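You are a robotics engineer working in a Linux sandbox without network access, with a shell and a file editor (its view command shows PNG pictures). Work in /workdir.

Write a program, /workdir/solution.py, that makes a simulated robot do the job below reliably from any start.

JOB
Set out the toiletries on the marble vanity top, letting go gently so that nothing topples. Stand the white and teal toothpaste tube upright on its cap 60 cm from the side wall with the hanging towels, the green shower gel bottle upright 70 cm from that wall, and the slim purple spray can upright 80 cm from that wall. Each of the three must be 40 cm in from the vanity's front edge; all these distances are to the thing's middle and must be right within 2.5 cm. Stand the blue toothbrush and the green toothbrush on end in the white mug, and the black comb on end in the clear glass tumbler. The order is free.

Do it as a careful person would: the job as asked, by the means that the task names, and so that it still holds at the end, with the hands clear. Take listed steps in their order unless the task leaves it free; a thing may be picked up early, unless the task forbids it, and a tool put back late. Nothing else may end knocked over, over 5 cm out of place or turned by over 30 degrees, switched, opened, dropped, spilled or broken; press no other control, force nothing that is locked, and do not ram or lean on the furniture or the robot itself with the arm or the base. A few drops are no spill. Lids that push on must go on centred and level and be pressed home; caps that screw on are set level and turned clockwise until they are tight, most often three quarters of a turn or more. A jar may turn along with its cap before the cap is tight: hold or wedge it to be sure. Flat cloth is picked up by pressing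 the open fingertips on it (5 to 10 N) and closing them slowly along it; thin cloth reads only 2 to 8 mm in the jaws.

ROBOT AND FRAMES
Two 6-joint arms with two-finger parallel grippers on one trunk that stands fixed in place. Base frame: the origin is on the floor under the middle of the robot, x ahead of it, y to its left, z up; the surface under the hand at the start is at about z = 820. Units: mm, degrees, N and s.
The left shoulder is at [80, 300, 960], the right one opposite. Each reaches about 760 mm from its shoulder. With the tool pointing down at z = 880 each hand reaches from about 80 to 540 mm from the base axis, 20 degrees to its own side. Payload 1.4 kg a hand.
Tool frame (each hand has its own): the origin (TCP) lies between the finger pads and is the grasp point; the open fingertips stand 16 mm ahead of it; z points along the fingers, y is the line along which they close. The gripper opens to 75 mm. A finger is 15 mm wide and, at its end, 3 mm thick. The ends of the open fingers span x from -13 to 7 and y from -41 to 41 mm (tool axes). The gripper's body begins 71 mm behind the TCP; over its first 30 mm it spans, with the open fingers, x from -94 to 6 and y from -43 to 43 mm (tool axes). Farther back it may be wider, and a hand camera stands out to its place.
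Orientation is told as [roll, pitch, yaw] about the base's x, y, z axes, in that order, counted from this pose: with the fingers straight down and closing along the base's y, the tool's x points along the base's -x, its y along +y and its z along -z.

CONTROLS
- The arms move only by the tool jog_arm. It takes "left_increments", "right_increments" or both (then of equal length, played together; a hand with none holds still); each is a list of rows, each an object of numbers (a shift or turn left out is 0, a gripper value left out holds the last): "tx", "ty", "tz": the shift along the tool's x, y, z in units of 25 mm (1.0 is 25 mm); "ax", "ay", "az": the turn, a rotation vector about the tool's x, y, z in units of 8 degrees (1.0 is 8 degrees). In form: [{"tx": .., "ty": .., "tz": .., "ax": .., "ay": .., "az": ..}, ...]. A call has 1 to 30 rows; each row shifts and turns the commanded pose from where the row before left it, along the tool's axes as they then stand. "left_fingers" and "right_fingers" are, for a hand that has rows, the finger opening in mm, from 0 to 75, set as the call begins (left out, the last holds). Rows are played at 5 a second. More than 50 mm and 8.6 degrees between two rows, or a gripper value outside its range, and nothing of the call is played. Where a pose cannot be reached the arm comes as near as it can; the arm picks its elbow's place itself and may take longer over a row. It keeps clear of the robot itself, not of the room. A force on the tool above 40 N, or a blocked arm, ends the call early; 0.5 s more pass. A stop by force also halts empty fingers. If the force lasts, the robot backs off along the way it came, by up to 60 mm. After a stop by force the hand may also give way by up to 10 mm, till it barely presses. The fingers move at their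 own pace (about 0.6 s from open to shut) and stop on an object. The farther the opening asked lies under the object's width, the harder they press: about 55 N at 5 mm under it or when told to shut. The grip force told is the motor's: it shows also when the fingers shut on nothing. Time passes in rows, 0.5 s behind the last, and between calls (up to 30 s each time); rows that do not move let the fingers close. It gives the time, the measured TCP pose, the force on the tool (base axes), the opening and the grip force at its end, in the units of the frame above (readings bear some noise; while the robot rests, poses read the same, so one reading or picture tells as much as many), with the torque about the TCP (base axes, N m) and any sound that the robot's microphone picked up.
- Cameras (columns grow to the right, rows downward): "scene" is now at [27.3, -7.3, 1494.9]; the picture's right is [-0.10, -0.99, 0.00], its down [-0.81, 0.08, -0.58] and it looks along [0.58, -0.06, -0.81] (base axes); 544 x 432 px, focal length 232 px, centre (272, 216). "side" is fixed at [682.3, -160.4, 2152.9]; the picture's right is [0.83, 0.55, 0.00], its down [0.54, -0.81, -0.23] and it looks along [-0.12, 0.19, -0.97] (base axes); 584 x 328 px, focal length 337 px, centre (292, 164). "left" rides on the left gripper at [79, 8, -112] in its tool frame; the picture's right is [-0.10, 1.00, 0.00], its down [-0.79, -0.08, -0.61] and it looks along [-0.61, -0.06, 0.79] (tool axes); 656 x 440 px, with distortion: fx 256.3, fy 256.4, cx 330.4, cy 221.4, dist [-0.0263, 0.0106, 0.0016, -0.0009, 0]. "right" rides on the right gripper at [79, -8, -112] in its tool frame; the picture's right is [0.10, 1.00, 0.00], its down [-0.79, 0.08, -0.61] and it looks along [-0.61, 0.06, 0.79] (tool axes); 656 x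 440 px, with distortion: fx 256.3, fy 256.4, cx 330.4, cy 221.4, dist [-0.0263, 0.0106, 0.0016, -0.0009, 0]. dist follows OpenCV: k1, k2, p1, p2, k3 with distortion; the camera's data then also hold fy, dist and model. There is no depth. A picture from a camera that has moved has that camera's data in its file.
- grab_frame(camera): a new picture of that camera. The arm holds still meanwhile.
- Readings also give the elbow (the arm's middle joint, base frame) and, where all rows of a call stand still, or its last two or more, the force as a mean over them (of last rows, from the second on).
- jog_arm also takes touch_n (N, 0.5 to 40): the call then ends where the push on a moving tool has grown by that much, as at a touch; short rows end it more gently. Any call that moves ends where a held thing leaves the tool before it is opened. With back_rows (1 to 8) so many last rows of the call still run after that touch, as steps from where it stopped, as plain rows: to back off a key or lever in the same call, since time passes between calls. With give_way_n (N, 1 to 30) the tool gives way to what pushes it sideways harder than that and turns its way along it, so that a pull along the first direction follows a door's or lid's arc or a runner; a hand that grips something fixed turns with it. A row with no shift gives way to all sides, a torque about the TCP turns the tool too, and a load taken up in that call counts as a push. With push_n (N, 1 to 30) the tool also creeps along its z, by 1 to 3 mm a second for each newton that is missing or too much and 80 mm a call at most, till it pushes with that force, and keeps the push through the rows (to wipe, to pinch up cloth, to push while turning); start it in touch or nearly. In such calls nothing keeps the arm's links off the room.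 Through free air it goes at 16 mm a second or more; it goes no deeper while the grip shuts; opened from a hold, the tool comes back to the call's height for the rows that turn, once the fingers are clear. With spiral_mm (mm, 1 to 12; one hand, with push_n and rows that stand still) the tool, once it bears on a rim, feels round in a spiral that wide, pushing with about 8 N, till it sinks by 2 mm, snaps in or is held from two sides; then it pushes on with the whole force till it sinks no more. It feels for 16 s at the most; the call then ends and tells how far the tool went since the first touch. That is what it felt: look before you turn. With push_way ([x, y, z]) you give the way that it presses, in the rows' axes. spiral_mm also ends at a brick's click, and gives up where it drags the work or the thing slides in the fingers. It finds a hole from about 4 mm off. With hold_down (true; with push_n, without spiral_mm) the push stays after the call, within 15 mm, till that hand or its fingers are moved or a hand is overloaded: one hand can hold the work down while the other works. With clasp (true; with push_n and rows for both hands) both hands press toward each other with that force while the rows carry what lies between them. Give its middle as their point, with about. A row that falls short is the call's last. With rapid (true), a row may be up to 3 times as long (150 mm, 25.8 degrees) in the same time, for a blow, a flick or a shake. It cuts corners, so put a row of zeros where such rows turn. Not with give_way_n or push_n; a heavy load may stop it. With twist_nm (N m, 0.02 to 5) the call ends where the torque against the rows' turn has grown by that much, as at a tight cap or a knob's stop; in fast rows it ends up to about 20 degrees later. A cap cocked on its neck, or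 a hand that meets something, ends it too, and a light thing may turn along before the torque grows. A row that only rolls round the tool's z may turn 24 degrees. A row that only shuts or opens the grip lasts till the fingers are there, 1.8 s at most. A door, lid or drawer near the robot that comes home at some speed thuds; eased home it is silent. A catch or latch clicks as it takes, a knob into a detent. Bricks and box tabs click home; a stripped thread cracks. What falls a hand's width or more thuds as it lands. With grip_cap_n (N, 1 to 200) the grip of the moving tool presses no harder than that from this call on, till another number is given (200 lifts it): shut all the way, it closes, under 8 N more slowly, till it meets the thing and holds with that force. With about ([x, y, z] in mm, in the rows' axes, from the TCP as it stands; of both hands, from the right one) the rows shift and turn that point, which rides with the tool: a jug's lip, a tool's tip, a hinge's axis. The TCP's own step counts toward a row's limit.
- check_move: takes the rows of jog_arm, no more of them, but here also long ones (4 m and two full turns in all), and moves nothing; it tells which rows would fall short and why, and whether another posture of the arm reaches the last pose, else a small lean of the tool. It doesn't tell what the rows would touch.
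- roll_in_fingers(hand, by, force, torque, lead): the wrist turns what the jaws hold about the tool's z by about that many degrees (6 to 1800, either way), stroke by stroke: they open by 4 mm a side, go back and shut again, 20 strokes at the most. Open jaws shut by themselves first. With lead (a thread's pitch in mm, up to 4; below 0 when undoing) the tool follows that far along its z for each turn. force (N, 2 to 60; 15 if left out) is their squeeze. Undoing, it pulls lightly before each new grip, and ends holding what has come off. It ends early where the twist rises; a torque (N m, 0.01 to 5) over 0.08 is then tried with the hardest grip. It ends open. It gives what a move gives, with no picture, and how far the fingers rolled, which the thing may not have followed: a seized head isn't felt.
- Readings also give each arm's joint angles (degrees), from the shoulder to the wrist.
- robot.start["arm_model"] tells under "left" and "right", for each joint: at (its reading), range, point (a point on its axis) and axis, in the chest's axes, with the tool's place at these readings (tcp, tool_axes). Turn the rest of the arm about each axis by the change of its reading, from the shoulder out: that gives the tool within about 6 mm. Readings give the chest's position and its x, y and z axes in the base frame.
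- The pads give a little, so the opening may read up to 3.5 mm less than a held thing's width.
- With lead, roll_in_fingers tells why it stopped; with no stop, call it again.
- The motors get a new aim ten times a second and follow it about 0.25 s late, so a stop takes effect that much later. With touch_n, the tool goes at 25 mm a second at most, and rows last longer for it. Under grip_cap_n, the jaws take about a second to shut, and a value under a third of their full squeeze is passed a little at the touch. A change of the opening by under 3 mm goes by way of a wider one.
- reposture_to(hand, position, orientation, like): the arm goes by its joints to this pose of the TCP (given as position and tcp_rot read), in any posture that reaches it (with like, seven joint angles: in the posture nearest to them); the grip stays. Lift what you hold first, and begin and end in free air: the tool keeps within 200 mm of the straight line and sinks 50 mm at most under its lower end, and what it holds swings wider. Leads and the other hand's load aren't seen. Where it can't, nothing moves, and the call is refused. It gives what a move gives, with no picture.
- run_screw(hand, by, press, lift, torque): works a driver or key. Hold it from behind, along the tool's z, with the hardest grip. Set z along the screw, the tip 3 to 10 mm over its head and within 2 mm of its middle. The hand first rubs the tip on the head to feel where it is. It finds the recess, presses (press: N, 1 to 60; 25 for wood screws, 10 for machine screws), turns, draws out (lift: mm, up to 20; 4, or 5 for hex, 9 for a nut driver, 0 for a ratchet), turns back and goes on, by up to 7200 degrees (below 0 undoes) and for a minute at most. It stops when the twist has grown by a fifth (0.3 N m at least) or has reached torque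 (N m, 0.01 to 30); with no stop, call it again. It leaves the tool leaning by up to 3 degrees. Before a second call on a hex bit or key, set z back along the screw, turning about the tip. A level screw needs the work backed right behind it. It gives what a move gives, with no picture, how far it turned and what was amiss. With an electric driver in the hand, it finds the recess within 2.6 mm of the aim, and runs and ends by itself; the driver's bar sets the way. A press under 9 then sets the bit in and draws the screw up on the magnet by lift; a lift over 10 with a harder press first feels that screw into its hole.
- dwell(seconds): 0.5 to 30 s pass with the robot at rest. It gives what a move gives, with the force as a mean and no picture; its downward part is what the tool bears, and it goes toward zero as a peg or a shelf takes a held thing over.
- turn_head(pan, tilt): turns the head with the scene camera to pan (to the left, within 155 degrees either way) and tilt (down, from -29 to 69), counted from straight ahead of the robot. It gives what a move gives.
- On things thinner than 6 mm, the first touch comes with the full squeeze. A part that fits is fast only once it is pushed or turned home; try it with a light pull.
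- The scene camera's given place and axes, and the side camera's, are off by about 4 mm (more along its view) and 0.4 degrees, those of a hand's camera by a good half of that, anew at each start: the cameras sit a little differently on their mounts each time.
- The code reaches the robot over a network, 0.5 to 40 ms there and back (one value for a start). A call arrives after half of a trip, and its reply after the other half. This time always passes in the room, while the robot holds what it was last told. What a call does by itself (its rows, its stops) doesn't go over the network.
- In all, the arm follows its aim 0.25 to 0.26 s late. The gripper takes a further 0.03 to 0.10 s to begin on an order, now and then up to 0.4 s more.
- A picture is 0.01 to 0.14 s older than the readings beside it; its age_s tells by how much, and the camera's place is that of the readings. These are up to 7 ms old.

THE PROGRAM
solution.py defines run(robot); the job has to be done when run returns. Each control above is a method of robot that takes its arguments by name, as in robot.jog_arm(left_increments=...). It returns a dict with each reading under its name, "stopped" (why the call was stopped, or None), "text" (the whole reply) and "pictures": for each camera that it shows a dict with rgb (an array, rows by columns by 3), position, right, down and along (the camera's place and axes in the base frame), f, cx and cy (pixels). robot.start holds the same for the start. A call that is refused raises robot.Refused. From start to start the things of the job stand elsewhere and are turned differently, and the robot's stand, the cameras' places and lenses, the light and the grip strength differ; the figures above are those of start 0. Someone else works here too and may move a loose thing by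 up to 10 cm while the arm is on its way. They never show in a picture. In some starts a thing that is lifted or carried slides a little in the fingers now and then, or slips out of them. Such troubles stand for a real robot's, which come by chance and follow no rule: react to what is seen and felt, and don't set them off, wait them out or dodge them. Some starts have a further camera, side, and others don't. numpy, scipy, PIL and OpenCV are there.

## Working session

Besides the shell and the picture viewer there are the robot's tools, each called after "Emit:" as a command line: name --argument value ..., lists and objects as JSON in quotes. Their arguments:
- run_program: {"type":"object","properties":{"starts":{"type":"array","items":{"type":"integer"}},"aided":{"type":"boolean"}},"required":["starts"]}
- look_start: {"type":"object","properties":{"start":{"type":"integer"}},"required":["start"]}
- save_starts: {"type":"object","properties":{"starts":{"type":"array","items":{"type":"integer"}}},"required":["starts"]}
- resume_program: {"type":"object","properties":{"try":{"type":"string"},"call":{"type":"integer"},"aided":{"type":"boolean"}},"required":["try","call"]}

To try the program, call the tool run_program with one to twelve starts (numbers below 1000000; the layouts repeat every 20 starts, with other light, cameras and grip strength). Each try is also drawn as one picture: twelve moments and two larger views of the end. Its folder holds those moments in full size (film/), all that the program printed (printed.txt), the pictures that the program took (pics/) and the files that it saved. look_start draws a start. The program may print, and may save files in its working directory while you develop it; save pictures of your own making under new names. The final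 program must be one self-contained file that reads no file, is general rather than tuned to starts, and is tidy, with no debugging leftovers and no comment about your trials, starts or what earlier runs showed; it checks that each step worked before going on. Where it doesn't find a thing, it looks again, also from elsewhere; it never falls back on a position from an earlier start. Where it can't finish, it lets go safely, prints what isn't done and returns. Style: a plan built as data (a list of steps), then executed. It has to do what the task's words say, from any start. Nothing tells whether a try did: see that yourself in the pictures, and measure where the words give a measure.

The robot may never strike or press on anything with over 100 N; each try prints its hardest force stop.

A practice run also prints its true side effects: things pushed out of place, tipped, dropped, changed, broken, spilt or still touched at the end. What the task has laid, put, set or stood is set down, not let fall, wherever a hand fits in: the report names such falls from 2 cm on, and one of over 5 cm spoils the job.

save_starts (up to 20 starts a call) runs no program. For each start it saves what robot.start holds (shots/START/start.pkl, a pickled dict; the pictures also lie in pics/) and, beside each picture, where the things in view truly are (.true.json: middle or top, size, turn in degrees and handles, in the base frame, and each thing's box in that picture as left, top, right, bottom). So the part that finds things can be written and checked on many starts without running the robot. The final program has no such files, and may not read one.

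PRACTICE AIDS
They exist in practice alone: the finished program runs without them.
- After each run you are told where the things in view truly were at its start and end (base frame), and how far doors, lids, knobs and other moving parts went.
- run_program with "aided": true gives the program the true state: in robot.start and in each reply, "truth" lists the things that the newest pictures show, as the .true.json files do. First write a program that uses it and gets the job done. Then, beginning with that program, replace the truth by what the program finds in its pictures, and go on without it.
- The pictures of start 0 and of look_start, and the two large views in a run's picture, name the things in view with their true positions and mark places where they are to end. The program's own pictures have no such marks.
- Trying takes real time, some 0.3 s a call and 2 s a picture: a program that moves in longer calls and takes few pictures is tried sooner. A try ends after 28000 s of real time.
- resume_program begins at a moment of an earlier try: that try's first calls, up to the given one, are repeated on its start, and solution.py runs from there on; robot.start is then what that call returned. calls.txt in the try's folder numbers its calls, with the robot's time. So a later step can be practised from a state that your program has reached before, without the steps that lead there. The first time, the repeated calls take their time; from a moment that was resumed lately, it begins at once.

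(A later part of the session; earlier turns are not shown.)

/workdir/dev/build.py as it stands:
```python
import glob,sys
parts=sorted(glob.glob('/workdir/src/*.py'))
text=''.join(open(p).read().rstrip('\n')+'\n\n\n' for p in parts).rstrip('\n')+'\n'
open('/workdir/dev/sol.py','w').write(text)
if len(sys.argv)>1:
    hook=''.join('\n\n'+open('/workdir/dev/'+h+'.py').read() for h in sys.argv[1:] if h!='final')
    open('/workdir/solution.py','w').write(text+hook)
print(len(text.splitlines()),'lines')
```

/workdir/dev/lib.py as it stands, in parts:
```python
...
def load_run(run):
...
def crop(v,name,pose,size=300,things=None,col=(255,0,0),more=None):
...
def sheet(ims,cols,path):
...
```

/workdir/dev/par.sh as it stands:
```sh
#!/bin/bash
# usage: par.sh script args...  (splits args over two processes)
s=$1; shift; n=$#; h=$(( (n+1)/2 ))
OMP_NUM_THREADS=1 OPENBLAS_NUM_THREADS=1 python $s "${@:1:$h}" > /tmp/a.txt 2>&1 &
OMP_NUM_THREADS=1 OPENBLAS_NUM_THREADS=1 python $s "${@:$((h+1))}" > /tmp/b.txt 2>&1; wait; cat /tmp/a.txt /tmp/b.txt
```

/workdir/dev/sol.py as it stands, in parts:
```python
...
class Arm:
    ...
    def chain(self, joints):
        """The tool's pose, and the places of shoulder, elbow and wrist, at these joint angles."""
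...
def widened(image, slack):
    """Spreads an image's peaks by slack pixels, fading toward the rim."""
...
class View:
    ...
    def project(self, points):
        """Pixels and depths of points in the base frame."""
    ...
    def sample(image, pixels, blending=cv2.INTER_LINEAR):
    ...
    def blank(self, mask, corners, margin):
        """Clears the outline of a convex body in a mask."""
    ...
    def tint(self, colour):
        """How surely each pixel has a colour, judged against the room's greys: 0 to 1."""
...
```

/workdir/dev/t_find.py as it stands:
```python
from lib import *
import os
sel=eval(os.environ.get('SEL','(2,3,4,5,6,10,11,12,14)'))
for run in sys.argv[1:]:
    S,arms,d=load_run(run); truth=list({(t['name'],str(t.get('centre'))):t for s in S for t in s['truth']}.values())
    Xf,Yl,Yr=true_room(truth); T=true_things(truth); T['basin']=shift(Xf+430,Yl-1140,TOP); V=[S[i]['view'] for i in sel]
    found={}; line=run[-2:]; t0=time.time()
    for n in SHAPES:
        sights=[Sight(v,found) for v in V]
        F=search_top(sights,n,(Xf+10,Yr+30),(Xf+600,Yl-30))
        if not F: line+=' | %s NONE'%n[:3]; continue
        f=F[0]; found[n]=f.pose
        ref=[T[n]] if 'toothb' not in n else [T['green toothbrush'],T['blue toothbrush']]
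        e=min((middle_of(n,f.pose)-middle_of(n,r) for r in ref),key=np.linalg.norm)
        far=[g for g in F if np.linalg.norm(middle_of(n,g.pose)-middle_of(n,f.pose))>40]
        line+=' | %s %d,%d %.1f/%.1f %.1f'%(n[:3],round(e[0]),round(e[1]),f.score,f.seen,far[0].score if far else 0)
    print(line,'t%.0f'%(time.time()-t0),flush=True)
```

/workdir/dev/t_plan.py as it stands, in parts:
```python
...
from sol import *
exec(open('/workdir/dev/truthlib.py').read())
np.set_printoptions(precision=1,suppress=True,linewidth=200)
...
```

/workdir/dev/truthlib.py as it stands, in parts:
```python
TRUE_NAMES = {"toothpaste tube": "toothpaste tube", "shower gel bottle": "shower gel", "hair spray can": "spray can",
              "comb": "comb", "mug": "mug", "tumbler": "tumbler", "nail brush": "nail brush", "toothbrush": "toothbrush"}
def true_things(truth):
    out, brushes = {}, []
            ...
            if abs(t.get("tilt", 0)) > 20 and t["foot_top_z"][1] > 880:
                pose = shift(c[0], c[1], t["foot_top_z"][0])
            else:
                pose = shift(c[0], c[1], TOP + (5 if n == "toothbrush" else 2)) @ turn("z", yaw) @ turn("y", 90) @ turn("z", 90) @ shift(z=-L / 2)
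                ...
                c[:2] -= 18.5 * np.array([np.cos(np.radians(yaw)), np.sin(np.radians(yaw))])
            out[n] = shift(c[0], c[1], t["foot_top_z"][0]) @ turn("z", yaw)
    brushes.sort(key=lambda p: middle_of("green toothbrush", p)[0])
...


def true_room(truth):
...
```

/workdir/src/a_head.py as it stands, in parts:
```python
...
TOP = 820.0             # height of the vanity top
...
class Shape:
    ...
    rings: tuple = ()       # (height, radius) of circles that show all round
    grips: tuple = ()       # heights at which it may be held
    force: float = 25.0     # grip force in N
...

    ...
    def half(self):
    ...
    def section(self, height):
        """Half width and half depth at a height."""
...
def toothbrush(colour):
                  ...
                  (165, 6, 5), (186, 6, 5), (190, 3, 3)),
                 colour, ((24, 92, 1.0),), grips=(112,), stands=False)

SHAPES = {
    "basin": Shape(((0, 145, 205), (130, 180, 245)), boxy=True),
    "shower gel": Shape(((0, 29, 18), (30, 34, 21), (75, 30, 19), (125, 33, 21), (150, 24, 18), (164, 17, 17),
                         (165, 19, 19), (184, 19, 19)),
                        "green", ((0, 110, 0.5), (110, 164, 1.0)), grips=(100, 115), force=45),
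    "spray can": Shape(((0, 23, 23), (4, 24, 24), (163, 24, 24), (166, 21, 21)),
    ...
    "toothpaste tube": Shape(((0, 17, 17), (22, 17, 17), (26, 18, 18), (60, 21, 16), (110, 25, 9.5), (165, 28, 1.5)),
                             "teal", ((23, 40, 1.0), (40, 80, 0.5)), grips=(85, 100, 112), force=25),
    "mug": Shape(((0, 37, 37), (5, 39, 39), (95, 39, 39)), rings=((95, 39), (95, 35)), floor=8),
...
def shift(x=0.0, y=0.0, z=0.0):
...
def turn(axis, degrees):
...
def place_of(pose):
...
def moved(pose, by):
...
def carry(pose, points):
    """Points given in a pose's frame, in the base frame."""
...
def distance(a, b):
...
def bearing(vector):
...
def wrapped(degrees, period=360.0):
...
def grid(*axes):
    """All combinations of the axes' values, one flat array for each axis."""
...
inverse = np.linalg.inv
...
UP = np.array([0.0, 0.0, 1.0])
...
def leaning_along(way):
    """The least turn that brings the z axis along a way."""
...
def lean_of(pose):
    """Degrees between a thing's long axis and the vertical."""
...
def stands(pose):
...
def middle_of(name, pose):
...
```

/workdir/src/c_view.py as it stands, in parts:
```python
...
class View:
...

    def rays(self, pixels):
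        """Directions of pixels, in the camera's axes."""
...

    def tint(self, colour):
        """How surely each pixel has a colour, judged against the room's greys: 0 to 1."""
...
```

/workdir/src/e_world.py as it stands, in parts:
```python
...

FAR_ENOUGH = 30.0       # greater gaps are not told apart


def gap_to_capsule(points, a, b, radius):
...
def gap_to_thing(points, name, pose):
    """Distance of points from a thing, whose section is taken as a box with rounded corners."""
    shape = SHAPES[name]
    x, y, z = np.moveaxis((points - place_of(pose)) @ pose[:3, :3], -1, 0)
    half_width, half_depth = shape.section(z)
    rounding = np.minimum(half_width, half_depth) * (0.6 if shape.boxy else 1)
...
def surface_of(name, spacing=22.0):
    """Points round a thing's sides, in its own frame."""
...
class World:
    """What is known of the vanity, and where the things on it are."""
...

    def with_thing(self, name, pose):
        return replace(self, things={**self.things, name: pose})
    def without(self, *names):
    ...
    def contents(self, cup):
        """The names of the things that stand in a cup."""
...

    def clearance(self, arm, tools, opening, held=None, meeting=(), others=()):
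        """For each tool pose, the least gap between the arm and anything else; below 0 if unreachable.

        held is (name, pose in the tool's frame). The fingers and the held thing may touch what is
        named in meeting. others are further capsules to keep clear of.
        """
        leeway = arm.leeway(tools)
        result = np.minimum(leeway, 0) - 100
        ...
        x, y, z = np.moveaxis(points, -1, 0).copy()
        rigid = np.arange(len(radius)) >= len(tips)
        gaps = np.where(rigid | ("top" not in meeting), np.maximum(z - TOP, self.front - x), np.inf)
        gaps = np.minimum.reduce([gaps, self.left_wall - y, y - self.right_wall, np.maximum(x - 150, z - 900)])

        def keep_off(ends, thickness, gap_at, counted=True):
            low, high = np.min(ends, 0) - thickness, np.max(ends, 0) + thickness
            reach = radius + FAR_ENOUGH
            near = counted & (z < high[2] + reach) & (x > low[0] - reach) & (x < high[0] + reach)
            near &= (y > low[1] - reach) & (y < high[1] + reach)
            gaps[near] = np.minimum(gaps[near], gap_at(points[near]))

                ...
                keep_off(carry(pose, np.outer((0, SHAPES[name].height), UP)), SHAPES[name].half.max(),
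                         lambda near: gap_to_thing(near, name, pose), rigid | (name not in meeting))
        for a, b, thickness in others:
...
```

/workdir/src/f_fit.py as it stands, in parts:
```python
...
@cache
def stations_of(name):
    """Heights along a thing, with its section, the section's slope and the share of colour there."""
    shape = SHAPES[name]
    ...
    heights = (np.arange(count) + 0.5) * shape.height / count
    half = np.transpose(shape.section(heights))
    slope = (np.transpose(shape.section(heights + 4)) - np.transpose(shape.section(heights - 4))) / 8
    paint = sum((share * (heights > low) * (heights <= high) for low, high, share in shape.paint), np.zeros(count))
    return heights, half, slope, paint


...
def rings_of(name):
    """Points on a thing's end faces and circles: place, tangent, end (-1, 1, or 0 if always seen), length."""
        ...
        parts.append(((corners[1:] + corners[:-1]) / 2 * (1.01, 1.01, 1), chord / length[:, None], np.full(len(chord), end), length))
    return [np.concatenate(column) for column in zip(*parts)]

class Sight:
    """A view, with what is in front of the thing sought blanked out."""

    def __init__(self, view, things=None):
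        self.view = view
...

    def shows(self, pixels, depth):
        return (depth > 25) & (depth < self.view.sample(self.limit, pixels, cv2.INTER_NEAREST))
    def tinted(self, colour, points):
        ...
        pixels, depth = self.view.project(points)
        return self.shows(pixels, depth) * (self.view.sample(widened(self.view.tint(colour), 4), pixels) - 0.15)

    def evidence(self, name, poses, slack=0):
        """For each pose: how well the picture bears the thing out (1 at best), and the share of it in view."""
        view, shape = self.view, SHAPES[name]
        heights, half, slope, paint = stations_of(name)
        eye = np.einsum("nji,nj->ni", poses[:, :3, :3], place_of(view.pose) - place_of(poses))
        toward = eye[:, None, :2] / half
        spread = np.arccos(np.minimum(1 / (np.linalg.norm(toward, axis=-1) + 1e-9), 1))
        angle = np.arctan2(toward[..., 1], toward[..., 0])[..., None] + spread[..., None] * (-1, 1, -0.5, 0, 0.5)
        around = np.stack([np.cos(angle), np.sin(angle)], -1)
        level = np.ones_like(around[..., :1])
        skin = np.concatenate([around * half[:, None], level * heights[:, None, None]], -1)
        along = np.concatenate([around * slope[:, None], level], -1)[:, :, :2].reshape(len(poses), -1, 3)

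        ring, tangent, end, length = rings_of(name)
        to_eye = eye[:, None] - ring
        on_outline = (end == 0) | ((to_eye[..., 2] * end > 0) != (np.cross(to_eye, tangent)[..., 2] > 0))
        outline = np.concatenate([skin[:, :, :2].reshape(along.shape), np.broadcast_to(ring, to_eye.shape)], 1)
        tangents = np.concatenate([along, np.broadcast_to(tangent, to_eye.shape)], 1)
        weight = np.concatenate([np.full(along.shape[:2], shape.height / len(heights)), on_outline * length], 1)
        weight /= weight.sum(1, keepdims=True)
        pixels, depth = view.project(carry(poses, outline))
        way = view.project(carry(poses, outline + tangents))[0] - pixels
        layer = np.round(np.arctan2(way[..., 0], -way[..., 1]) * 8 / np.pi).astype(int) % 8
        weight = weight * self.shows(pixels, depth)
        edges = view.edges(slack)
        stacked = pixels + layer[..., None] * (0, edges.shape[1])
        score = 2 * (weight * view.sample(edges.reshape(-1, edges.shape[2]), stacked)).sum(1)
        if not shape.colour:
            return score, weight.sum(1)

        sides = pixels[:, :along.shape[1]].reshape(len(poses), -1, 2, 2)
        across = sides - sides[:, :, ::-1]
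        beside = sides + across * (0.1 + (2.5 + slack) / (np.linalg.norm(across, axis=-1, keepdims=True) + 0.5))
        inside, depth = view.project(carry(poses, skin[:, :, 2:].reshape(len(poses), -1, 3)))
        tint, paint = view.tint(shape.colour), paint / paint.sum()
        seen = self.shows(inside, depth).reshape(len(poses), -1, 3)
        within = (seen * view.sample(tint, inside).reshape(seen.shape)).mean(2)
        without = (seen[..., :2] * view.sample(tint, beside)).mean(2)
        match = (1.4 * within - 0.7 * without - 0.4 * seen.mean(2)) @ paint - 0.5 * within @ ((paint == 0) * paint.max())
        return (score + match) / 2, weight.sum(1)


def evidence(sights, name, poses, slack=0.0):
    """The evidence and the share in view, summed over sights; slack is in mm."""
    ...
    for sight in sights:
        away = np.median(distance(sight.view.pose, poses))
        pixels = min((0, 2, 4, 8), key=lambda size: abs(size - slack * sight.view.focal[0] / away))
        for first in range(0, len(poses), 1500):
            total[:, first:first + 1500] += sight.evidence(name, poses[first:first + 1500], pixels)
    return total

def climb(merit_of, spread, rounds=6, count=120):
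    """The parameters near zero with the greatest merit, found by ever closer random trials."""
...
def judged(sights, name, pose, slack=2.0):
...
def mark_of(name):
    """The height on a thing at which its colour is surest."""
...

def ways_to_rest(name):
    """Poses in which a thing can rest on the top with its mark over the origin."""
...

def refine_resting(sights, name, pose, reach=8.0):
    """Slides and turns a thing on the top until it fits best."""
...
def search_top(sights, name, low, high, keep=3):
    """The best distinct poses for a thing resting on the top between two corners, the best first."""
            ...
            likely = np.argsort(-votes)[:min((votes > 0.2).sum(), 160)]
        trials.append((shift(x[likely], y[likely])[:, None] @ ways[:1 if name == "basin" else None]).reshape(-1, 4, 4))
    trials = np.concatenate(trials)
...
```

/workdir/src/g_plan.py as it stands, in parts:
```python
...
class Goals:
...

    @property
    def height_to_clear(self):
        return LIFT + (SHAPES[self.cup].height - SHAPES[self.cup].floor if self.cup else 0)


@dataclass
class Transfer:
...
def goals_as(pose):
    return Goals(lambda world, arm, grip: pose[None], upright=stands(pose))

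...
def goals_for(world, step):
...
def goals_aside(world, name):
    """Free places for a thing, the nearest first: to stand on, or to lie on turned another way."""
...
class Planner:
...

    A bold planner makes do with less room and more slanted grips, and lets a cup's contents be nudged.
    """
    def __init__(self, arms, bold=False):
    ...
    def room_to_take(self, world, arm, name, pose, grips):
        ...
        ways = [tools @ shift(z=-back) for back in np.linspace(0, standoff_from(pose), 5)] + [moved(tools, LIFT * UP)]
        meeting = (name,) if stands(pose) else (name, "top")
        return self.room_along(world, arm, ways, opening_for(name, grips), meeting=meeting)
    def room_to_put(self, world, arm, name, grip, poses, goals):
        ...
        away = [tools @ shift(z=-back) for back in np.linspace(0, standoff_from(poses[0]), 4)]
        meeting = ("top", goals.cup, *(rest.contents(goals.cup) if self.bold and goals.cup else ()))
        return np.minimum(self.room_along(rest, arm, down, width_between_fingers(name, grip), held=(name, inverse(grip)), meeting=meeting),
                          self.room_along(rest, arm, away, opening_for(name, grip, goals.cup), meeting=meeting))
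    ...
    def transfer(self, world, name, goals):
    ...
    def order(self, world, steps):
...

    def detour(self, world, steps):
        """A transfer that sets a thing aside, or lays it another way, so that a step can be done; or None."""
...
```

```bash
cd /workdir; kill -- -$(cat /tmp/bash_jobs.1000/104b13f4a50b/pid) 2>/dev/null; python - <<'E'
p='src/e_world.py'; s=open(p).read()
s=s.replace('''held=None, meeting=(), others=()):''','''held=None, meeting=None, others=()):''')
s=s.replace('''        held is (name, pose in the tool's frame). The fingers and the held thing may touch what is
        named in meeting. others are further capsules to keep clear of.
        """
''','''        held is (name, pose in the tool's frame). meeting names what the fingers and the held thing
        may touch, with the mm to add to their gaps from it. others are capsules to keep clear of.
        """
        meeting = meeting or {}
''')
s=s.replace('''        rigid = np.arange(len(radius)) >= len(tips)
        gaps = np.where(rigid | ("top" not in meeting), np.maximum(z - TOP, self.front - x), np.inf)
''','''        at_tips = np.arange(len(radius)) < len(tips)
        gaps = np.maximum(z - TOP, self.front - x) + at_tips * meeting.get("top", 0)
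''')
s=s.replace('''gap_at, counted=True):''','''gap_at, allowance=0):''')
s=s.replace('''near = counted & (z < high[2] + reach)''','''near = (z < high[2] + reach)''')
s=s.replace('''gap_at(points[near]))''','''gap_at(points[near]) + allowance * at_tips[near.nonzero()[1]])''')
s=s.replace('''rigid | (name not in meeting))''','''meeting.get(name, 0))''')
s=s.replace('''FAR_ENOUGH = 30.0       # greater gaps are not told apart
''','''FAR_ENOUGH = 30.0       # greater gaps are not told apart
FREELY = 100.0          # the allowance for what is meant to be touched
''')
open(p,'w').write(s)
p='src/g_plan.py'; s=open(p).read()
s=s.replace('''meeting = (name,) if stands(pose) else (name, "top")''','''meeting = {name: FREELY, "top": 0 if stands(pose) else FREELY}''')
s=s.replace('''        meeting = ("top", goals.cup, *(rest.contents(goals.cup) if self.bold and goals.cup else ()))
''','''        meeting = {"top": FREELY, goals.cup: FREELY} | dict.fromkeys(rest.contents(goals.cup), 20 if self.bold else 8)
''')
s=s.replace("upright=stands(pose))","upright=bool(stands(pose)))")
s=s.replace('''    A bold planner makes do with less room and more slanted grips, and lets a cup's contents be nudged.''','''    A bold planner makes do with less room and more slanted grips.''')
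a=s.index('    def detour(self')
s=s[:a]+'''    def detour(self, world, steps, movable, better_than):
        """A transfer that sets a thing aside, or lays it another way, so that one of the steps gets easier; or None."""
        best = None
        choices = [[(name, goals) for goals in goals_aside(world, name)[:24]] for name in movable]
        for name, goals in filter(None, itertools.chain(*itertools.zip_longest(*choices))):
            aside = self.transfer(world, name, goals)
            if aside and aside.ease > better_than:
                after = world.with_thing(name, aside.goal)
                direct = filter(None, (self.transfer(after, step.thing, goals_for(after, step)) for step in steps))
                ease = max((transfer.ease for transfer in direct), default=-np.inf)
                if min(ease, aside.ease) > better_than:
                    best, better_than = aside, min(ease, aside.ease) + 1
                    if ease > 12:
                        break
        return best

    def next_transfer(self, world, steps):
        """The transfer to do now. The standing things come first, as they crowd the others; then cup by cup."""
        for cup in dict.fromkeys(step.cup for step in steps):
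            group = [step for step in steps if step.cup == cup]
            plan = self.order(world, group)
            if not plan:
                choice = self.detour(world, group, [step.thing for step in group], -np.inf)
            elif cup and plan[0].ease < 5:
                hard = [step for step in group if step.thing == plan[0].thing]
                choice = self.detour(world, hard, [plan[0].thing], plan[0].ease + 6) or plan[0]
            else:
                choice = plan[0]
            if choice:
                return choice
        return None
'''
open(p,'w').write(s)
E
python dev/build.py; cd dev; timeout 570 ./par.sh t_plan.py 0 4 14 13 7 9 11 15 16 17 18 19 2 10
```

```text
1388 lines
0 t14  spr l 13/18 h101 p8; com r 19/32 h115 p90; *blu l 15/26 h45 p79; blu l 16/27 h110 p79; gre l 18/17 h110 p82;
4 t13  com r 18/31 h115 p90; gre l 20/33 h112 p90; *blu l 18/30 h47 p86; blu l 18/16 h112 p86;
14 t15  *com r 22/34 h96 p90; com r 15/26 h118 p74; blu l 15/26 h110 p76; gre r 19/16 h110 p82;
13 t15  *com r 21/34 h43 p90; com r 14/25 h118 p74; gre l 19/32 h112 p90; blu l 19/16 h112 p90;
7 t13  *com r 22/35 h78 p90; com r 14/25 h118 p74; blu l 15/26 h112 p78; gre l 20/17 h112 p90;
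9 t10  com r 18/31 h115 p90; blu l 13/24 h112 p78; gre l 20/17 h112 p90;
11 t11  sho l 0/7 h98 p32; com r 19/31 h115 p90; gre l 20/33 h112 p90; blu l 8/12 h110 p76;
15 t9  com r 19/32 h115 p90; gre l 20/33 h112 p90; *blu l 23/37 h85 p90; blu r 14/14 h110 p76;
16 t9  spr l 12/19 h101 p8; com l 19/32 h115 p90; gre l 19/32 h112 p90; blu l 19/16 h112 p90;
17 t11  com r 16/27 h118 p74; blu r 15/21 h110 p76; gre l 20/15 h112 p90;
18 t11  com r 19/32 h115 p90; gre l 20/33 h112 p90; blu l 19/16 h112 p86;
19 t11  com r 18/31 h115 p90; blu l 17/28 h110 p79; gre l 20/17 h112 p86;
2 t8  com r 13/24 h113 p82; blu l 18/30 h110 p81; gre l 20/17 h112 p90;
10 t11  com r 15/27 h113 p82; gre l 20/33 h112 p90; blu l 7/11 h110 p82;
```

```bash
cd /workdir; python - <<'E'
p='src/g_plan.py'; s=open(p).read()
a=s.index('            if not plan:\n'); b=s.index('            if choice:')
s=s[:a]+'''            choice = plan[0] if plan else None
            if not choice or choice.ease < 5:
                hard = [step for step in group if not choice or step.thing == choice.thing]
                choice = self.detour(world, hard, [step.thing for step in group], choice.ease + 6 if choice else -np.inf) or choice
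'''+s[b:]
open(p,'w').write(s)

p='src/f_fit.py'; s=open(p).read()
a=s.index('    def __init__(self, view, things=None)'); b=s.index('    def shows(self')
s=s[:a]+'''    def __init__(self, view, things):
        self.view = view
        self.limit = np.where(view.free > 0.5, np.float32(1e4), np.float32(0))
        for name, pose in things.items():
            if name not in ("basin", "tumbler"):
                skin = carry(pose, surface_of(name))
                self.hide(skin, view.project(middle_of(name, pose))[1] + SHAPES[name].half.max())
                if SHAPES[name].floor:
                    self.hide(skin, view.project(skin)[1].min(), but=skin[-8:])

    def hide(self, corners, depth, but=None):
        """Blanks what lies deeper than depth within a body's outline, but not within another's."""
        clear, shut = np.ones((2, *self.limit.shape), np.uint8)
        self.view.blank(clear, corners, 1)
        if but is not None:
            self.view.blank(shut, but, 0)
        np.minimum(self.limit, np.float32(depth), out=self.limit, where=(clear == 0) & (shut == 1))

    def takes_in(self, name, poses):
        """Which of a thing's poses lie in the picture at least in part."""
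        pixels, depth = self.view.project(middle_of(name, poses))
        size = (SHAPES[name].height / 2 + SHAPES[name].half.max()) * self.view.focal / np.maximum(depth, 1)[:, None]
        return (depth > 25) & (np.abs(pixels - self.view.centre) < self.view.centre + size).all(1)

'''+s[b:]
s=s.replace('''        return self.shows(pixels, depth) * (self.view.sample(widened(self.view.tint(colour), 4), pixels) - 0.15)''','''        return self.shows(pixels, depth) * (self.view.sample(widened(self.view.tint(colour), 4), pixels) - 0.15)''')
s=s.replace('''        away = np.median(distance(sight.view.pose, poses))
        pixels = min((0, 2, 4, 8), key=lambda size: abs(size - slack * sight.view.focal[0] / away))
        for first in range(0, len(poses), 1500):
            total[:, first:first + 1500] += sight.evidence(name, poses[first:first + 1500], pixels)
''','''        inside = sight.takes_in(name, poses).nonzero()[0]
        for part in (inside[first:first + 1500] for first in range(0, len(inside), 1500)):
            away = np.median(distance(sight.view.pose, poses[inside]))
            pixels = min((0, 2, 4, 8), key=lambda size: abs(size - slack * sight.view.focal[0] / away))
            total[:, part] += sight.evidence(name, poses[part], pixels)
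''')
a=s.index('def ways_to_rest(name)'); b=s.index('def refine_resting(')
s=s[:a]+'''def lying(name):
    """The pose of a thing that lies on its side along x, with its mark over the origin."""
    shape = SHAPES[name]
    balance = 0.42 * shape.height
    props = [(low + (high - low) * (balance - a) / (b - a), (low - high) / (b - a))
             for (a, _, low), (b, _, high) in itertools.combinations(shape.profile, 2) if a < balance < b]
    above, slope = max(props)
    pose = shift(z=TOP + above) @ turn("y", 90 + np.degrees(slope)) @ turn("z", 90) @ shift(z=-balance)
    return moved(pose, (balance - mark_of(name), 0, 0))


def rested(name, pose):
    """The nearest pose in which a thing rests on the top."""
    if stands(pose) and SHAPES[name].stands:
        return shift(*place_of(pose)[:2], TOP) @ turn("z", bearing(pose[:3, 0]))
    return shift(*carry(pose, mark_of(name) * UP[None])[0, :2]) @ turn("z", bearing(pose[:3, 2])) @ lying(name)


def ways_to_rest(name):
    """Poses in which a thing can rest on the top with its mark over the origin."""
    shape, ways = SHAPES[name], []
    if shape.stands:
        ways.append(shift(z=TOP) @ turn("z", np.arange(0, 180, 22.5) if shape.flat and name != "basin" else [0]))
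    if shape.grips:
        ways.append(turn("z", np.arange(0, 180 if shape.either_end else 360, 9.0)) @ lying(name))
    return ways


'''+s[b:]
s=s.replace('''    shape = SHAPES[name]
    turning = (1 if not stands(pose) else 3 * (shape.half[0] > 1.1 * shape.half[1])) * (name != "basin")
''','''    turning = 3 * (SHAPES[name].flat and name != "basin") if stands(pose) else 1
''')
s=s.replace('''[:, None] @ ways[:1 if name == "basin" else None])''','''[:, None] @ ways)''')
s+='''

def sights_of(views, world, name):
    return [Sight(view, world.without(name).things) for view in views]


def overlap(name, pose, other, at):
    """Whether two things would take up the same room."""
    def within(name, pose, other, at):
        return gap_to_thing(carry(pose, np.outer(np.linspace(0.2, 0.8, 7) * SHAPES[name].height, UP)), other, at).mean() < 4
    return within(name, pose, other, at) or within(other, at, name, pose)


def free_finds(finds, world, name):
    """The finds that are good enough, and where no other thing is known to be."""
    return [find for find in finds if find.quality > LEAST_QUALITY
            and not any(overlap(name, find.pose, other, at) for other, at in world.without(name).things.items())]


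def best_together(choices):
    """One find or none for each thing, so that no two overlap and the scores add up to the most."""
    if not choices:
        return 0.0, {}
    name, *others = choices
    options = []
    for find in choices[name]:
        left = {other: [rival for rival in choices[other] if not overlap(name, find.pose, other, rival.pose)] for other in others}
        score, chosen = best_together(left)
        options.append((score + find.score, {name: find.pose, **chosen}))
        if all(not choices[other] or left[other] and left[other][0] is choices[other][0] for other in others):
            break
    else:
        options.append(best_together({other: choices[other] for other in others}))
    return max(options, key=lambda option: option[0])


def find_anywhere(views, world, names):
    """Searches the whole top for the named things; gives the poses of those that are found."""
    known, so_far, choices = world.without(*names), world.without(*names), {}
    for name in names:
        finds = search_top(sights_of(views, so_far, name), name, *world.corners)
        choices[name] = free_finds(finds, known, name)
        for find in free_finds(finds, so_far, name)[:1]:
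            so_far = so_far.with_thing(name, find.pose)
    return best_together(choices)[1]


def find_near(views, world, name, guess):
    """Seeks a thing where it should be and as far round as it may have been moved; None if it does not show."""
    sights, middle = sights_of(views, world, name), middle_of(name, guess)[:2]
    unmoved = refine_resting(sights, name, rested(name, guess))
    low, high = world.corners
    finds = search_top(sights, name, np.maximum(middle - 170, low), np.minimum(middle + 170, high), keep=2)
    finds = [find for find in finds if find.score > 1.15 * unmoved.score + 0.04] + [unmoved]
    return next(iter(free_finds(finds, world, name)), None)


def find_in_cup(views, world, name, cup, guess):
    """The pose of a thing that stands on a cup's floor and leans on its rim."""
    shape, floor = SHAPES[cup], place_of(world.things[cup]) + SHAPES[cup].floor * UP
    half_width = SHAPES[name].section(5)[0]
    at_floor, at_rim = (np.sqrt((shape.section(z)[0] - 4)**2 - half_width**2) - 2 for z in (shape.floor, shape.height))
    toward, spread, opposite = grid(np.radians(np.arange(0, 360, 7.5)), (0.0, 0.5, 1.0), np.radians(np.arange(-90, 91, 30)))
    foot = -at_floor * spread * np.exp(1j * (toward + opposite))
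    way = at_rim * np.exp(1j * toward) - foot
    poses = (shift(*floor) @ shift(foot.real, foot.imag)
             @ leaning_along(np.stack([way.real, way.imag, np.full(len(way), shape.height - shape.floor)], -1))
             @ turn("z", np.degrees(toward) + 90))
    score = evidence(sights_of(views, world, name), name, poses, 3.0)[0]
    unlikely = np.degrees(np.arccos(np.clip(poses[:, :3, 2] @ guess[:3, 2], -1, 1))) / 500 + 0.05 * (1 - spread)
    best = (score - unlikely).argmax()
    return judged(sights_of(views, world, name), name, poses[best], 3.0)


def find_grip(views, world, name, tool, grip):
    """The grip that the pictures show: a held thing may have slid along itself, or swung between the fingers."""
    sights = sights_of(views, world, name)
    likely = np.array([8.0, 4.0, 4.0, 1.5, 1.0])

    def held(changes):
        slide, swing, deeper, aside, roll = changes.T
        return shift(0, aside, deeper) @ turn("y", swing) @ turn("z", roll) @ inverse(grip) @ shift(z=slide)

    def merit(changes, slack):
        return evidence(sights, name, tool @ held(changes), slack)[0] - 0.05 * np.log1p((changes / likely)**2).sum(1)

    trials = np.stack(grid(np.arange(-54, 37, 6), np.arange(-35, 36, 5), (-8, 0, 8), [0], [0]), -1)
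    change = trials[merit(trials, 4.0).argmax()]
    for slack in (3.0, 1.5):
        change = change + climb(lambda steps: merit(change + steps, slack), likely * slack / 5)
    return inverse(held(change[None])[0])
'''
s=s.replace('''@cache
def stations_of''','''LEAST_QUALITY = 0.1     # below this a find is not believed
SURE_QUALITY = 0.25


@cache
def stations_of''',1)
open(p,'w').write(s)
p='src/e_world.py'; s=open(p).read()
s=s.replace('''    def with_thing(self''','''    @property
    def corners(self):
        """Of the top: the near right one and the far left one."""
        return np.array([self.front + 5, self.right_wall + 30]), np.array([self.front + 600, self.left_wall - 30])

    def with_thing(self''')
open(p,'w').write(s)

p='dev/truthlib.py'; s=open(p).read()
s=s.replace('''                pose = shift(c[0], c[1], t["foot_top_z"][0])
''','''                pose = shift(*c) @ turn("z", yaw) @ turn("y", 90 - t["tilt"]) @ turn("z", 90) @ shift(z=-L / 2)
''')
s=s.replace('''            out[n] = shift(c[0], c[1], t["foot_top_z"][0]) @ turn("z", yaw)''','''            out[n] = shift(c[0], c[1], t["foot_top_z"][0]) @ turn("z", yaw)''')
s+='''

def pose_error(name, pose, truth):
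    """Short text: the middle's error, and the error of the heading."""
    ts = [t for t in truth if TRUE_NAMES.get(t["name"], "?").split()[-1] == name.split()[-1]]
    if not ts:
        return "?"
    m = middle_of(name, pose)
    t = min(ts, key=lambda t: np.linalg.norm(t["centre"] - m))
    c = np.array(t["centre"], float)
    if name == "mug":
        c[:2] -= 18.5 * np.array([np.cos(np.radians(t["yaw"])), np.sin(np.radians(t["yaw"]))])
    c[2] += {"shower gel": 4.5, "spray can": 6, "mug": 0.5}.get(name, 0) * (t.get("tilt", 0) < 45)
    e = m - c
    text = "%d,%d,%d" % tuple(np.round(e))
    if not SHAPES[name].stands:
        axis = (turn("z", t["yaw"]) @ turn("y", 90 - t.get("tilt", 0)))[:3, 2]
        k = axis @ pose[:3, 2]
        text += " a%d" % round(np.degrees(np.arccos(np.clip(abs(k) if name == "comb" else k, -1, 1))))
    elif SHAPES[name].flat and stands(pose):
        text += " y%d" % round(wrapped(bearing(pose[:3, 0]) - t["yaw"], 180))
    if SHAPES[name].stands and (t.get("tilt", 0) > 1 or lean_of(pose) > 1):
        text += " t%d/%d" % (lean_of(pose), t.get("tilt", 0))
    return text
'''
open(p,'w').write(s)
open('dev/t_find.py','w').write('''from lib import *
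import os, sol
sel=eval(os.environ.get('SEL','range(15)'))
sol.LEAST_QUALITY=0.02
for run in sys.argv[1:]:
    S,arms,d=load_run(run); truth=list({(t['name'],str(t.get('centre'))):t for s in S[:15] for t in s['truth']}.values())
    w=World(*true_room(truth)); V=[S[i]['view'] for i in sel]; t0=time.time()
    w.things=find_anywhere(V,w,list(SHAPES)); line=run[-2:]+' t%.0f'%(time.time()-t0)
    for n in SHAPES:
        if n not in w.things: line+=' | %s NONE'%n[:3]; continue
        f=judged(sights_of(V,w,n),n,w.things[n]); line+=' | %s %s q%d'%(n[:3],pose_error(n,f.pose,truth) if n!='basin' else '',100*f.quality)
        if os.environ.get('FALSE'):
            F=[g for g in search_top(sights_of(V,w,n),n,*w.corners,keep=5) if not any(overlap(n,g.pose,o,p) for o,p in w.things.items()) and np.linalg.norm(middle_of(n,g.pose)-middle_of(n,f.pose))>90]
            line+=' f%d'%(100*max([g.quality for g in F if g.score>0.25*f.score],default=0))
    print(line,flush=True)
''')
E
python dev/build.py; cd dev; timeout 570 ./par.sh t_find.py 007_start{21,25,26,27,28,31,33,34}
```

```text
1515 lines
21 t72 | bas  q32 | sho -6,-1,0 y8 q32 | spr -4,0,0 q38 | too -5,0,0 y6 q17 | mug -2,2,0 q34 | tum -2,3,0 q30 | nai 5,4,0 y7 q58 | com -4,1,0 a0 q62 | gre -2,5,-3 a0 q27 | blu -1,4,-3 a0 q51
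25 t73 | bas  q31 | sho 0,0,0 y13 q43 | spr -1,-1,0 q50 | too -2,-3,0 y-2 q23 | mug 1,0,0 q44 | tum 1,2,0 q35 | nai 4,9,0 y5 q63 | com 1,-1,0 a0 q57 | gre -3,-1,-3 a4 q36 | blu -3,0,-3 a5 q48
26 t79 | bas  q31 | sho 0,4,0 y6 q34 | spr -3,1,0 q52 | too -4,-1,0 y7 q48 | mug -1,2,0 q53 | tum -1,1,0 q31 | nai 1,6,0 y6 q64 | com -3,-1,0 a0 q61 | gre -1,0,-3 a0 q28 | blu -5,0,-3 a1 q48
27 t71 | bas  q22 | sho 0,1,0 y-10 q44 | spr 2,0,0 q50 | too -2,2,0 y2 q10 | mug 1,0,0 q52 | tum -2,-2,0 q34 | nai 6,5,0 y7 q57 | com -1,0,0 a0 q60 | gre -1,4,-3 a1 q38 | blu 0,2,-3 a2 q45
28 t72 | bas  q28 | sho 1,1,0 y8 q40 | spr 3,-1,0 q35 | too -3,-1,0 y-1 q17 | mug 0,1,0 q43 | tum -4,-2,0 q32 | nai 11,7,0 y11 q63 | com 0,-1,0 a0 q38 | gre -2,1,-3 a1 q24 | blu 0,1,-3 a1 q34
31 t74 | bas  q32 | sho 0,-3,0 y-5 q38 | spr 3,-3,0 q43 | too 0,-4,0 y3 q44 | mug 1,-1,0 q48 | tum -1,2,0 q39 | nai 6,5,0 y8 q60 | com 2,-4,0 a0 q65 | gre 3,66,-3 a177 q40 | blu 1,-1,-3 a2 q48
33 t74 | bas  q26 | sho 0,-2,0 y-5 q41 | spr 1,0,0 q59 | too -1,-2,0 y-5 q29 | mug 1,0,0 q56 | tum -1,-1,0 q40 | nai 8,10,0 y16 q60 | com -1,-1,0 a1 q62 | gre 2,0,-3 a1 q33 | blu 1,3,-3 a1 q48
34 t75 | bas  q32 | sho -4,-2,0 y-10 q39 | spr 1,1,0 q46 | too -1,-1,0 y1 q47 | mug 1,0,0 q49 | tum -5,2,0 q33 | nai 5,2,0 y5 q60 | com -3,-1,0 a1 q73 | gre -1,-2,-3 a1 q39 | blu 0,2,-3 a0 q56
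```

```bash
cd /workdir/dev; cat > t_tmp.py <<'E'
from lib import *
ims=[]
for run,n,idx in (('007_start31','green toothbrush',(2,4,5,6,10,11)),('007_start27','toothpaste tube',(2,4,5,6,7,10)),('007_start21','toothpaste tube',(2,4,5,6,7,10))):
    S,arms,d=load_run(run); truth=list({(t['name'],str(t.get('centre'))):t for s in S[:15] for t in s['truth']}.values()); T=true_things(truth)
    for i in idx:
        v=S[i]['view']; ims.append(crop(v,n,T[n],250,things={}))
sheet(ims,6,'a.png')
E
python t_tmp.py
```

```text
(no output)
```

View /workdir/pics/a.png

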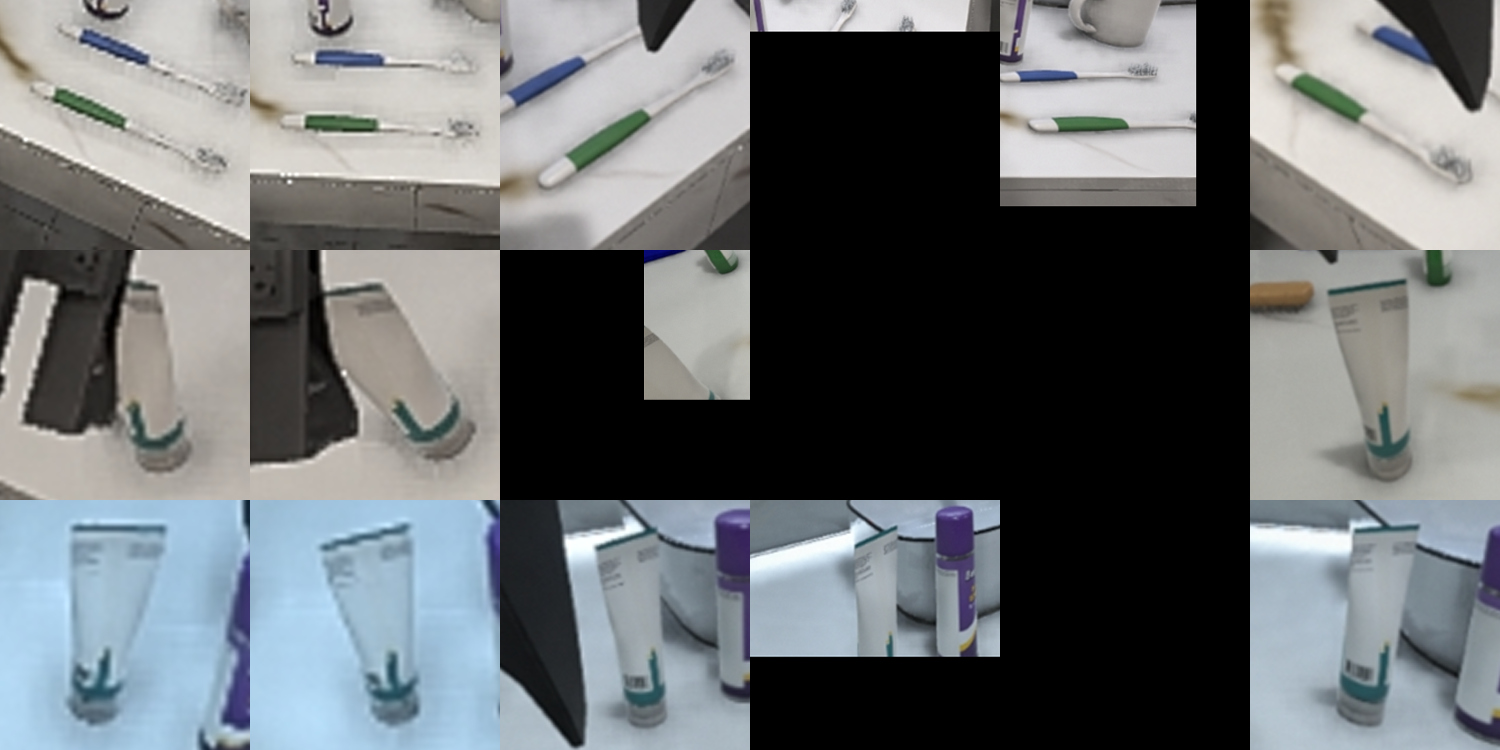

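```bash
cd /workdir/dev; cat > t_tmp.py <<'E'
from lib import *
import cProfile,pstats
S,arms,d=load_run('007_start31'); truth=list({(t['name'],str(t.get('centre'))):t for s in S[:15] for t in s['truth']}.values()); T=true_things(truth)
w=World(*true_room(truth),T); V=[s['view'] for s in S[:15]]; n='green toothbrush'
si=sights_of(V,w,n)
for f in search_top(si,n,*w.corners)+[refine_resting(si,n,T[n])]: print(pose_error(n,f.pose,truth),round(f.score,2),round(f.seen,1))
pr=cProfile.Profile(); pr.enable(); find_anywhere(V,w.without(*SHAPES),list(SHAPES)); pr.disable(); pstats.Stats(pr).sort_stats('tottime').print_stats(12)
E
python t_tmp.py | cut -c1-150
```

```text
3,66,-3 a177 3.63 8.9
3,67,-3 a175 3.57 8.9
1,0,-3 a0 3.5 8.6
1,0,-3 a0 3.5 8.6
         1466111 function calls (1466101 primitive calls) in 75.696 seconds

   Ordered by: internal time
   List reduced from 260 to 12 due to restriction <12>

   ncalls  tottime  percall  cumtime  percall filename:lineno(function)
     3348   22.451    0.007   64.205    0.019 /workdir/dev/sol.py:853(evidence)
    14546   15.678    0.001   16.691    0.001 /workdir/dev/sol.py:454(project)
    10061    8.430    0.001    8.534    0.001 /workdir/dev/sol.py:146(carry)
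    53667    4.594    0.000    4.594    0.000 {method 'reduce' of 'numpy.ufunc' objects}
    13941    2.541    0.000    2.541    0.000 {remap}
      569    2.349    0.004    2.349    0.004 {GaussianBlur}
      280    1.638    0.006   68.526    0.245 /workdir/dev/sol.py:895(evidence)
    78145    1.482    0.000    1.482    0.000 {method 'reshape' of 'numpy.ndarray' objects}
     2465    1.396    0.001    4.839    0.002 /workdir/dev/sol.py:522(tint)
     3348    1.161    0.000    4.039    0.001 /workdir/dev/sol.py:506(edges)
     3533    1.146    0.000    1.146    0.000 {method 'partition' of 'numpy.ndarray' objects}
```

```bash
cd /workdir; python - <<'E'
p='src/f_fit.py'; s=open(p).read()
a=s.index('    def evidence(self, name, poses, slack=0):'); b=s.index('def evidence(sights')
s=s[:a]+'''    def evidence(self, name, poses, slack=0):
        """For each pose: how well the picture bears the thing out (1 at best), and the share of it in view."""
        view, shape, count = self.view, SHAPES[name], len(poses)
        heights, half, slope, paint = stations_of(name)
        project = view.projector(poses)
        eye = np.einsum("nji,nj->ni", poses[:, :3, :3], place_of(view.pose) - place_of(poses)).astype(np.float32)
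        toward_x, toward_y = eye[:, :1] / half[0], eye[:, 1:2] / half[1]
        spread = np.arccos(np.minimum(1 / (np.hypot(toward_x, toward_y) + 1e-6), 1))
        angle = np.arctan2(toward_y, toward_x) + spread * np.float32([-1, 1, -0.5, 0, 0.5])[:, None, None]
        cos, sin = np.cos(angle), np.sin(angle)
        skin, skin_depth = project(cos * half[0], sin * half[1], heights)
        skin_seen = self.shows(skin, skin_depth)
        ahead = project(cos[:2] * (half[0] + slope[0]), sin[:2] * (half[1] + slope[1]), heights + 1)[0]

        ring, tangent, end, length = rings_of(name)
        to_eye = eye.T[..., None] - ring[:, None]
        on_outline = (end == 0) | ((to_eye[2] * end > 0) != (to_eye[0] * tangent[1] > to_eye[1] * tangent[0]))
        rim, rim_depth = project(*ring)
        spacing, rim_weight = shape.height / len(heights), on_outline * length
        side_weight, rim_seen = skin_seen[:2] * spacing, rim_weight * self.shows(rim, rim_depth)
        whole = 2 * shape.height + rim_weight.sum(1)
        score = 2 * ((side_weight * view.edge_along(skin[:2], ahead, slack)).sum((0, 2))
                     + (rim_seen * view.edge_along(rim, project(*(ring + tangent))[0], slack)).sum(1)) / whole
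        share = (side_weight.sum((0, 2)) + rim_seen.sum(1)) / whole
        if not shape.colour:
            return score, share

        across = skin[:2] - skin[1::-1]
        beside = skin[:2] + across * (0.1 + (2.5 + slack) / (np.hypot(across[..., :1], across[..., 1:]) + 0.5))
        tint, paint, seen = view.tint(shape.colour), paint / paint.sum(), skin_seen[2:]
        within = (seen * view.sample(tint, skin[2:])).mean(0)
        without = (seen[::2] * view.sample(tint, beside)).mean(0)
        match = (1.4 * within - 0.7 * without - 0.4 * seen.mean(0)) @ paint - within @ ((paint == 0) * min(paint.max() / 2, 0.07))
        if shape.bristles:
            tuft = heights > shape.bristles
            match += 0.5 * (seen[..., tuft] * (view.sample(view.speckle(), skin[2:, :, tuft]) - 0.3)).mean((0, 2))
        return (score + match) / 2, share


'''+s[b:]
s=s.replace("view, shape, count = self.view, SHAPES[name], len(poses)","view, shape = self.view, SHAPES[name]")
s=s.replace('''    half = np.transpose(shape.section(heights))
    slope = (np.transpose(shape.section(heights + 4)) - np.transpose(shape.section(heights - 4))) / 8
''','''    slope = np.subtract(shape.section(heights + 4), shape.section(heights - 4)) / 8
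''')
s=s.replace("    return heights, half, slope, paint\n","    return [np.float32(values) for values in (heights, shape.section(heights), slope, paint)]\n")
s=s.replace("    return [np.concatenate(column) for column in zip(*parts)]","    return [np.float32(np.concatenate(column).T) for column in zip(*parts)]")
s=s.replace("self.view.sample(widened(self.view.tint(colour), 4), pixels)","self.view.sample(widened(self.view.tint(colour), 4), pixels)")
open(p,'w').write(s)

p='src/c_view.py'; s=open(p).read()
s=s.replace('''    def rays(self, pixels):''','''    def projector(self, poses):
        """A function that gives pixels and depths of points x, y, z in each pose's frame, with a row for each pose."""
        lens = np.array([[self.focal[0], 0, self.centre[0]], [0, self.focal[1], self.centre[1]], [0, 0, 1]])
        matrix = np.moveaxis(np.float32(lens @ inverse(self.pose)[:3] @ poses), 0, -1)[..., None].copy()

        def project(x, y, z):
            u, v, depth = (row[0] * x + row[1] * y + (row[2] * z + row[3]) for row in matrix)
            scale = 1 / np.maximum(depth, 10)
            return np.stack([u * scale, v * scale], -1), depth
        return project

    def rays(self, pixels):''')
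s=s.replace('''    def tint(self, colour):''','''    def edge_along(self, pixels, ahead, slack):
        """How clear an edge runs from each pixel toward the one ahead of it."""
        edges, way = self.edges(slack), ahead - pixels
        layer = np.rint(np.arctan2(way[..., 0], -way[..., 1]) * np.float32(8 / np.pi)).astype(np.int8) & 7
        stacked = pixels.copy()
        stacked[..., 1] += layer * np.float32(edges.shape[1])
        return self.sample(edges.reshape(-1, edges.shape[2]), stacked)

    def speckle(self):
        """How finely mottled the picture is round each pixel: 0 to 1."""
        if "speckle" not in self.maps:
            grey = cv2.GaussianBlur(np.log(self.rgb.mean(2, dtype=np.float32) + 25), (0, 0), 0.6)
            least = np.sqrt(np.maximum(cv2.cornerMinEigenVal(grey, 5), 0))
            self.maps["speckle"] = least / (least + 3 * np.median(least) + 0.008)
        return self.maps["speckle"]

    def tint(self, colour):''')
open(p,'w').write(s)
p='src/a_head.py'; s=open(p).read()
s=s.replace('''    grips: tuple = () ''','''    bristles: float = None  # the height from which it is speckled with bristles
    grips: tuple = () ''')
s=s.replace("((24, 92, 1.0),), grips","((24, 92, 1.0),), bristles=164, grips")
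s=s.replace("((23, 40, 1.0), (40, 80, 0.5))","((24, 40, 1.0), (40, 80, 0.12))")
open(p,'w').write(s)
E
python dev/build.py; cd dev; python t_tmp.py | cut -c1-150 | head -16; python - <<'E'
from lib import *
S,arms,d=load_run('007_start31')
sheet([np.dstack([cv2.resize((S[i]['view'].speckle()*255).astype(np.uint8),(600,420))]*3) for i in (4,10)],2,'a.png')
E
```

```text
1539 lines
1,-1,-3 a0 4.23 8.6
7,65,-3 a170 3.65 8.9
9,68,-3 a166 3.56 8.9
1,-1,-3 a1 4.22 8.6
         1286569 function calls (1286559 primitive calls) in 30.733 seconds

   Ordered by: internal time
   List reduced from 268 to 12 due to restriction <12>

   ncalls  tottime  percall  cumtime  percall filename:lineno(function)
     3353    5.003    0.001   21.043    0.006 /workdir/dev/sol.py:880(evidence)
    53648    3.926    0.000    3.926    0.000 /workdir/dev/sol.py:468(<genexpr>)
    55443    2.679    0.000    2.679    0.000 {method 'reduce' of 'numpy.ufunc' objects}
      571    2.372    0.004    2.372    0.004 {GaussianBlur}
    19024    2.247    0.000    2.247    0.000 {remap}
     2470    1.286    0.001    4.460    0.002 /workdir/dev/sol.py:550(tint)
```

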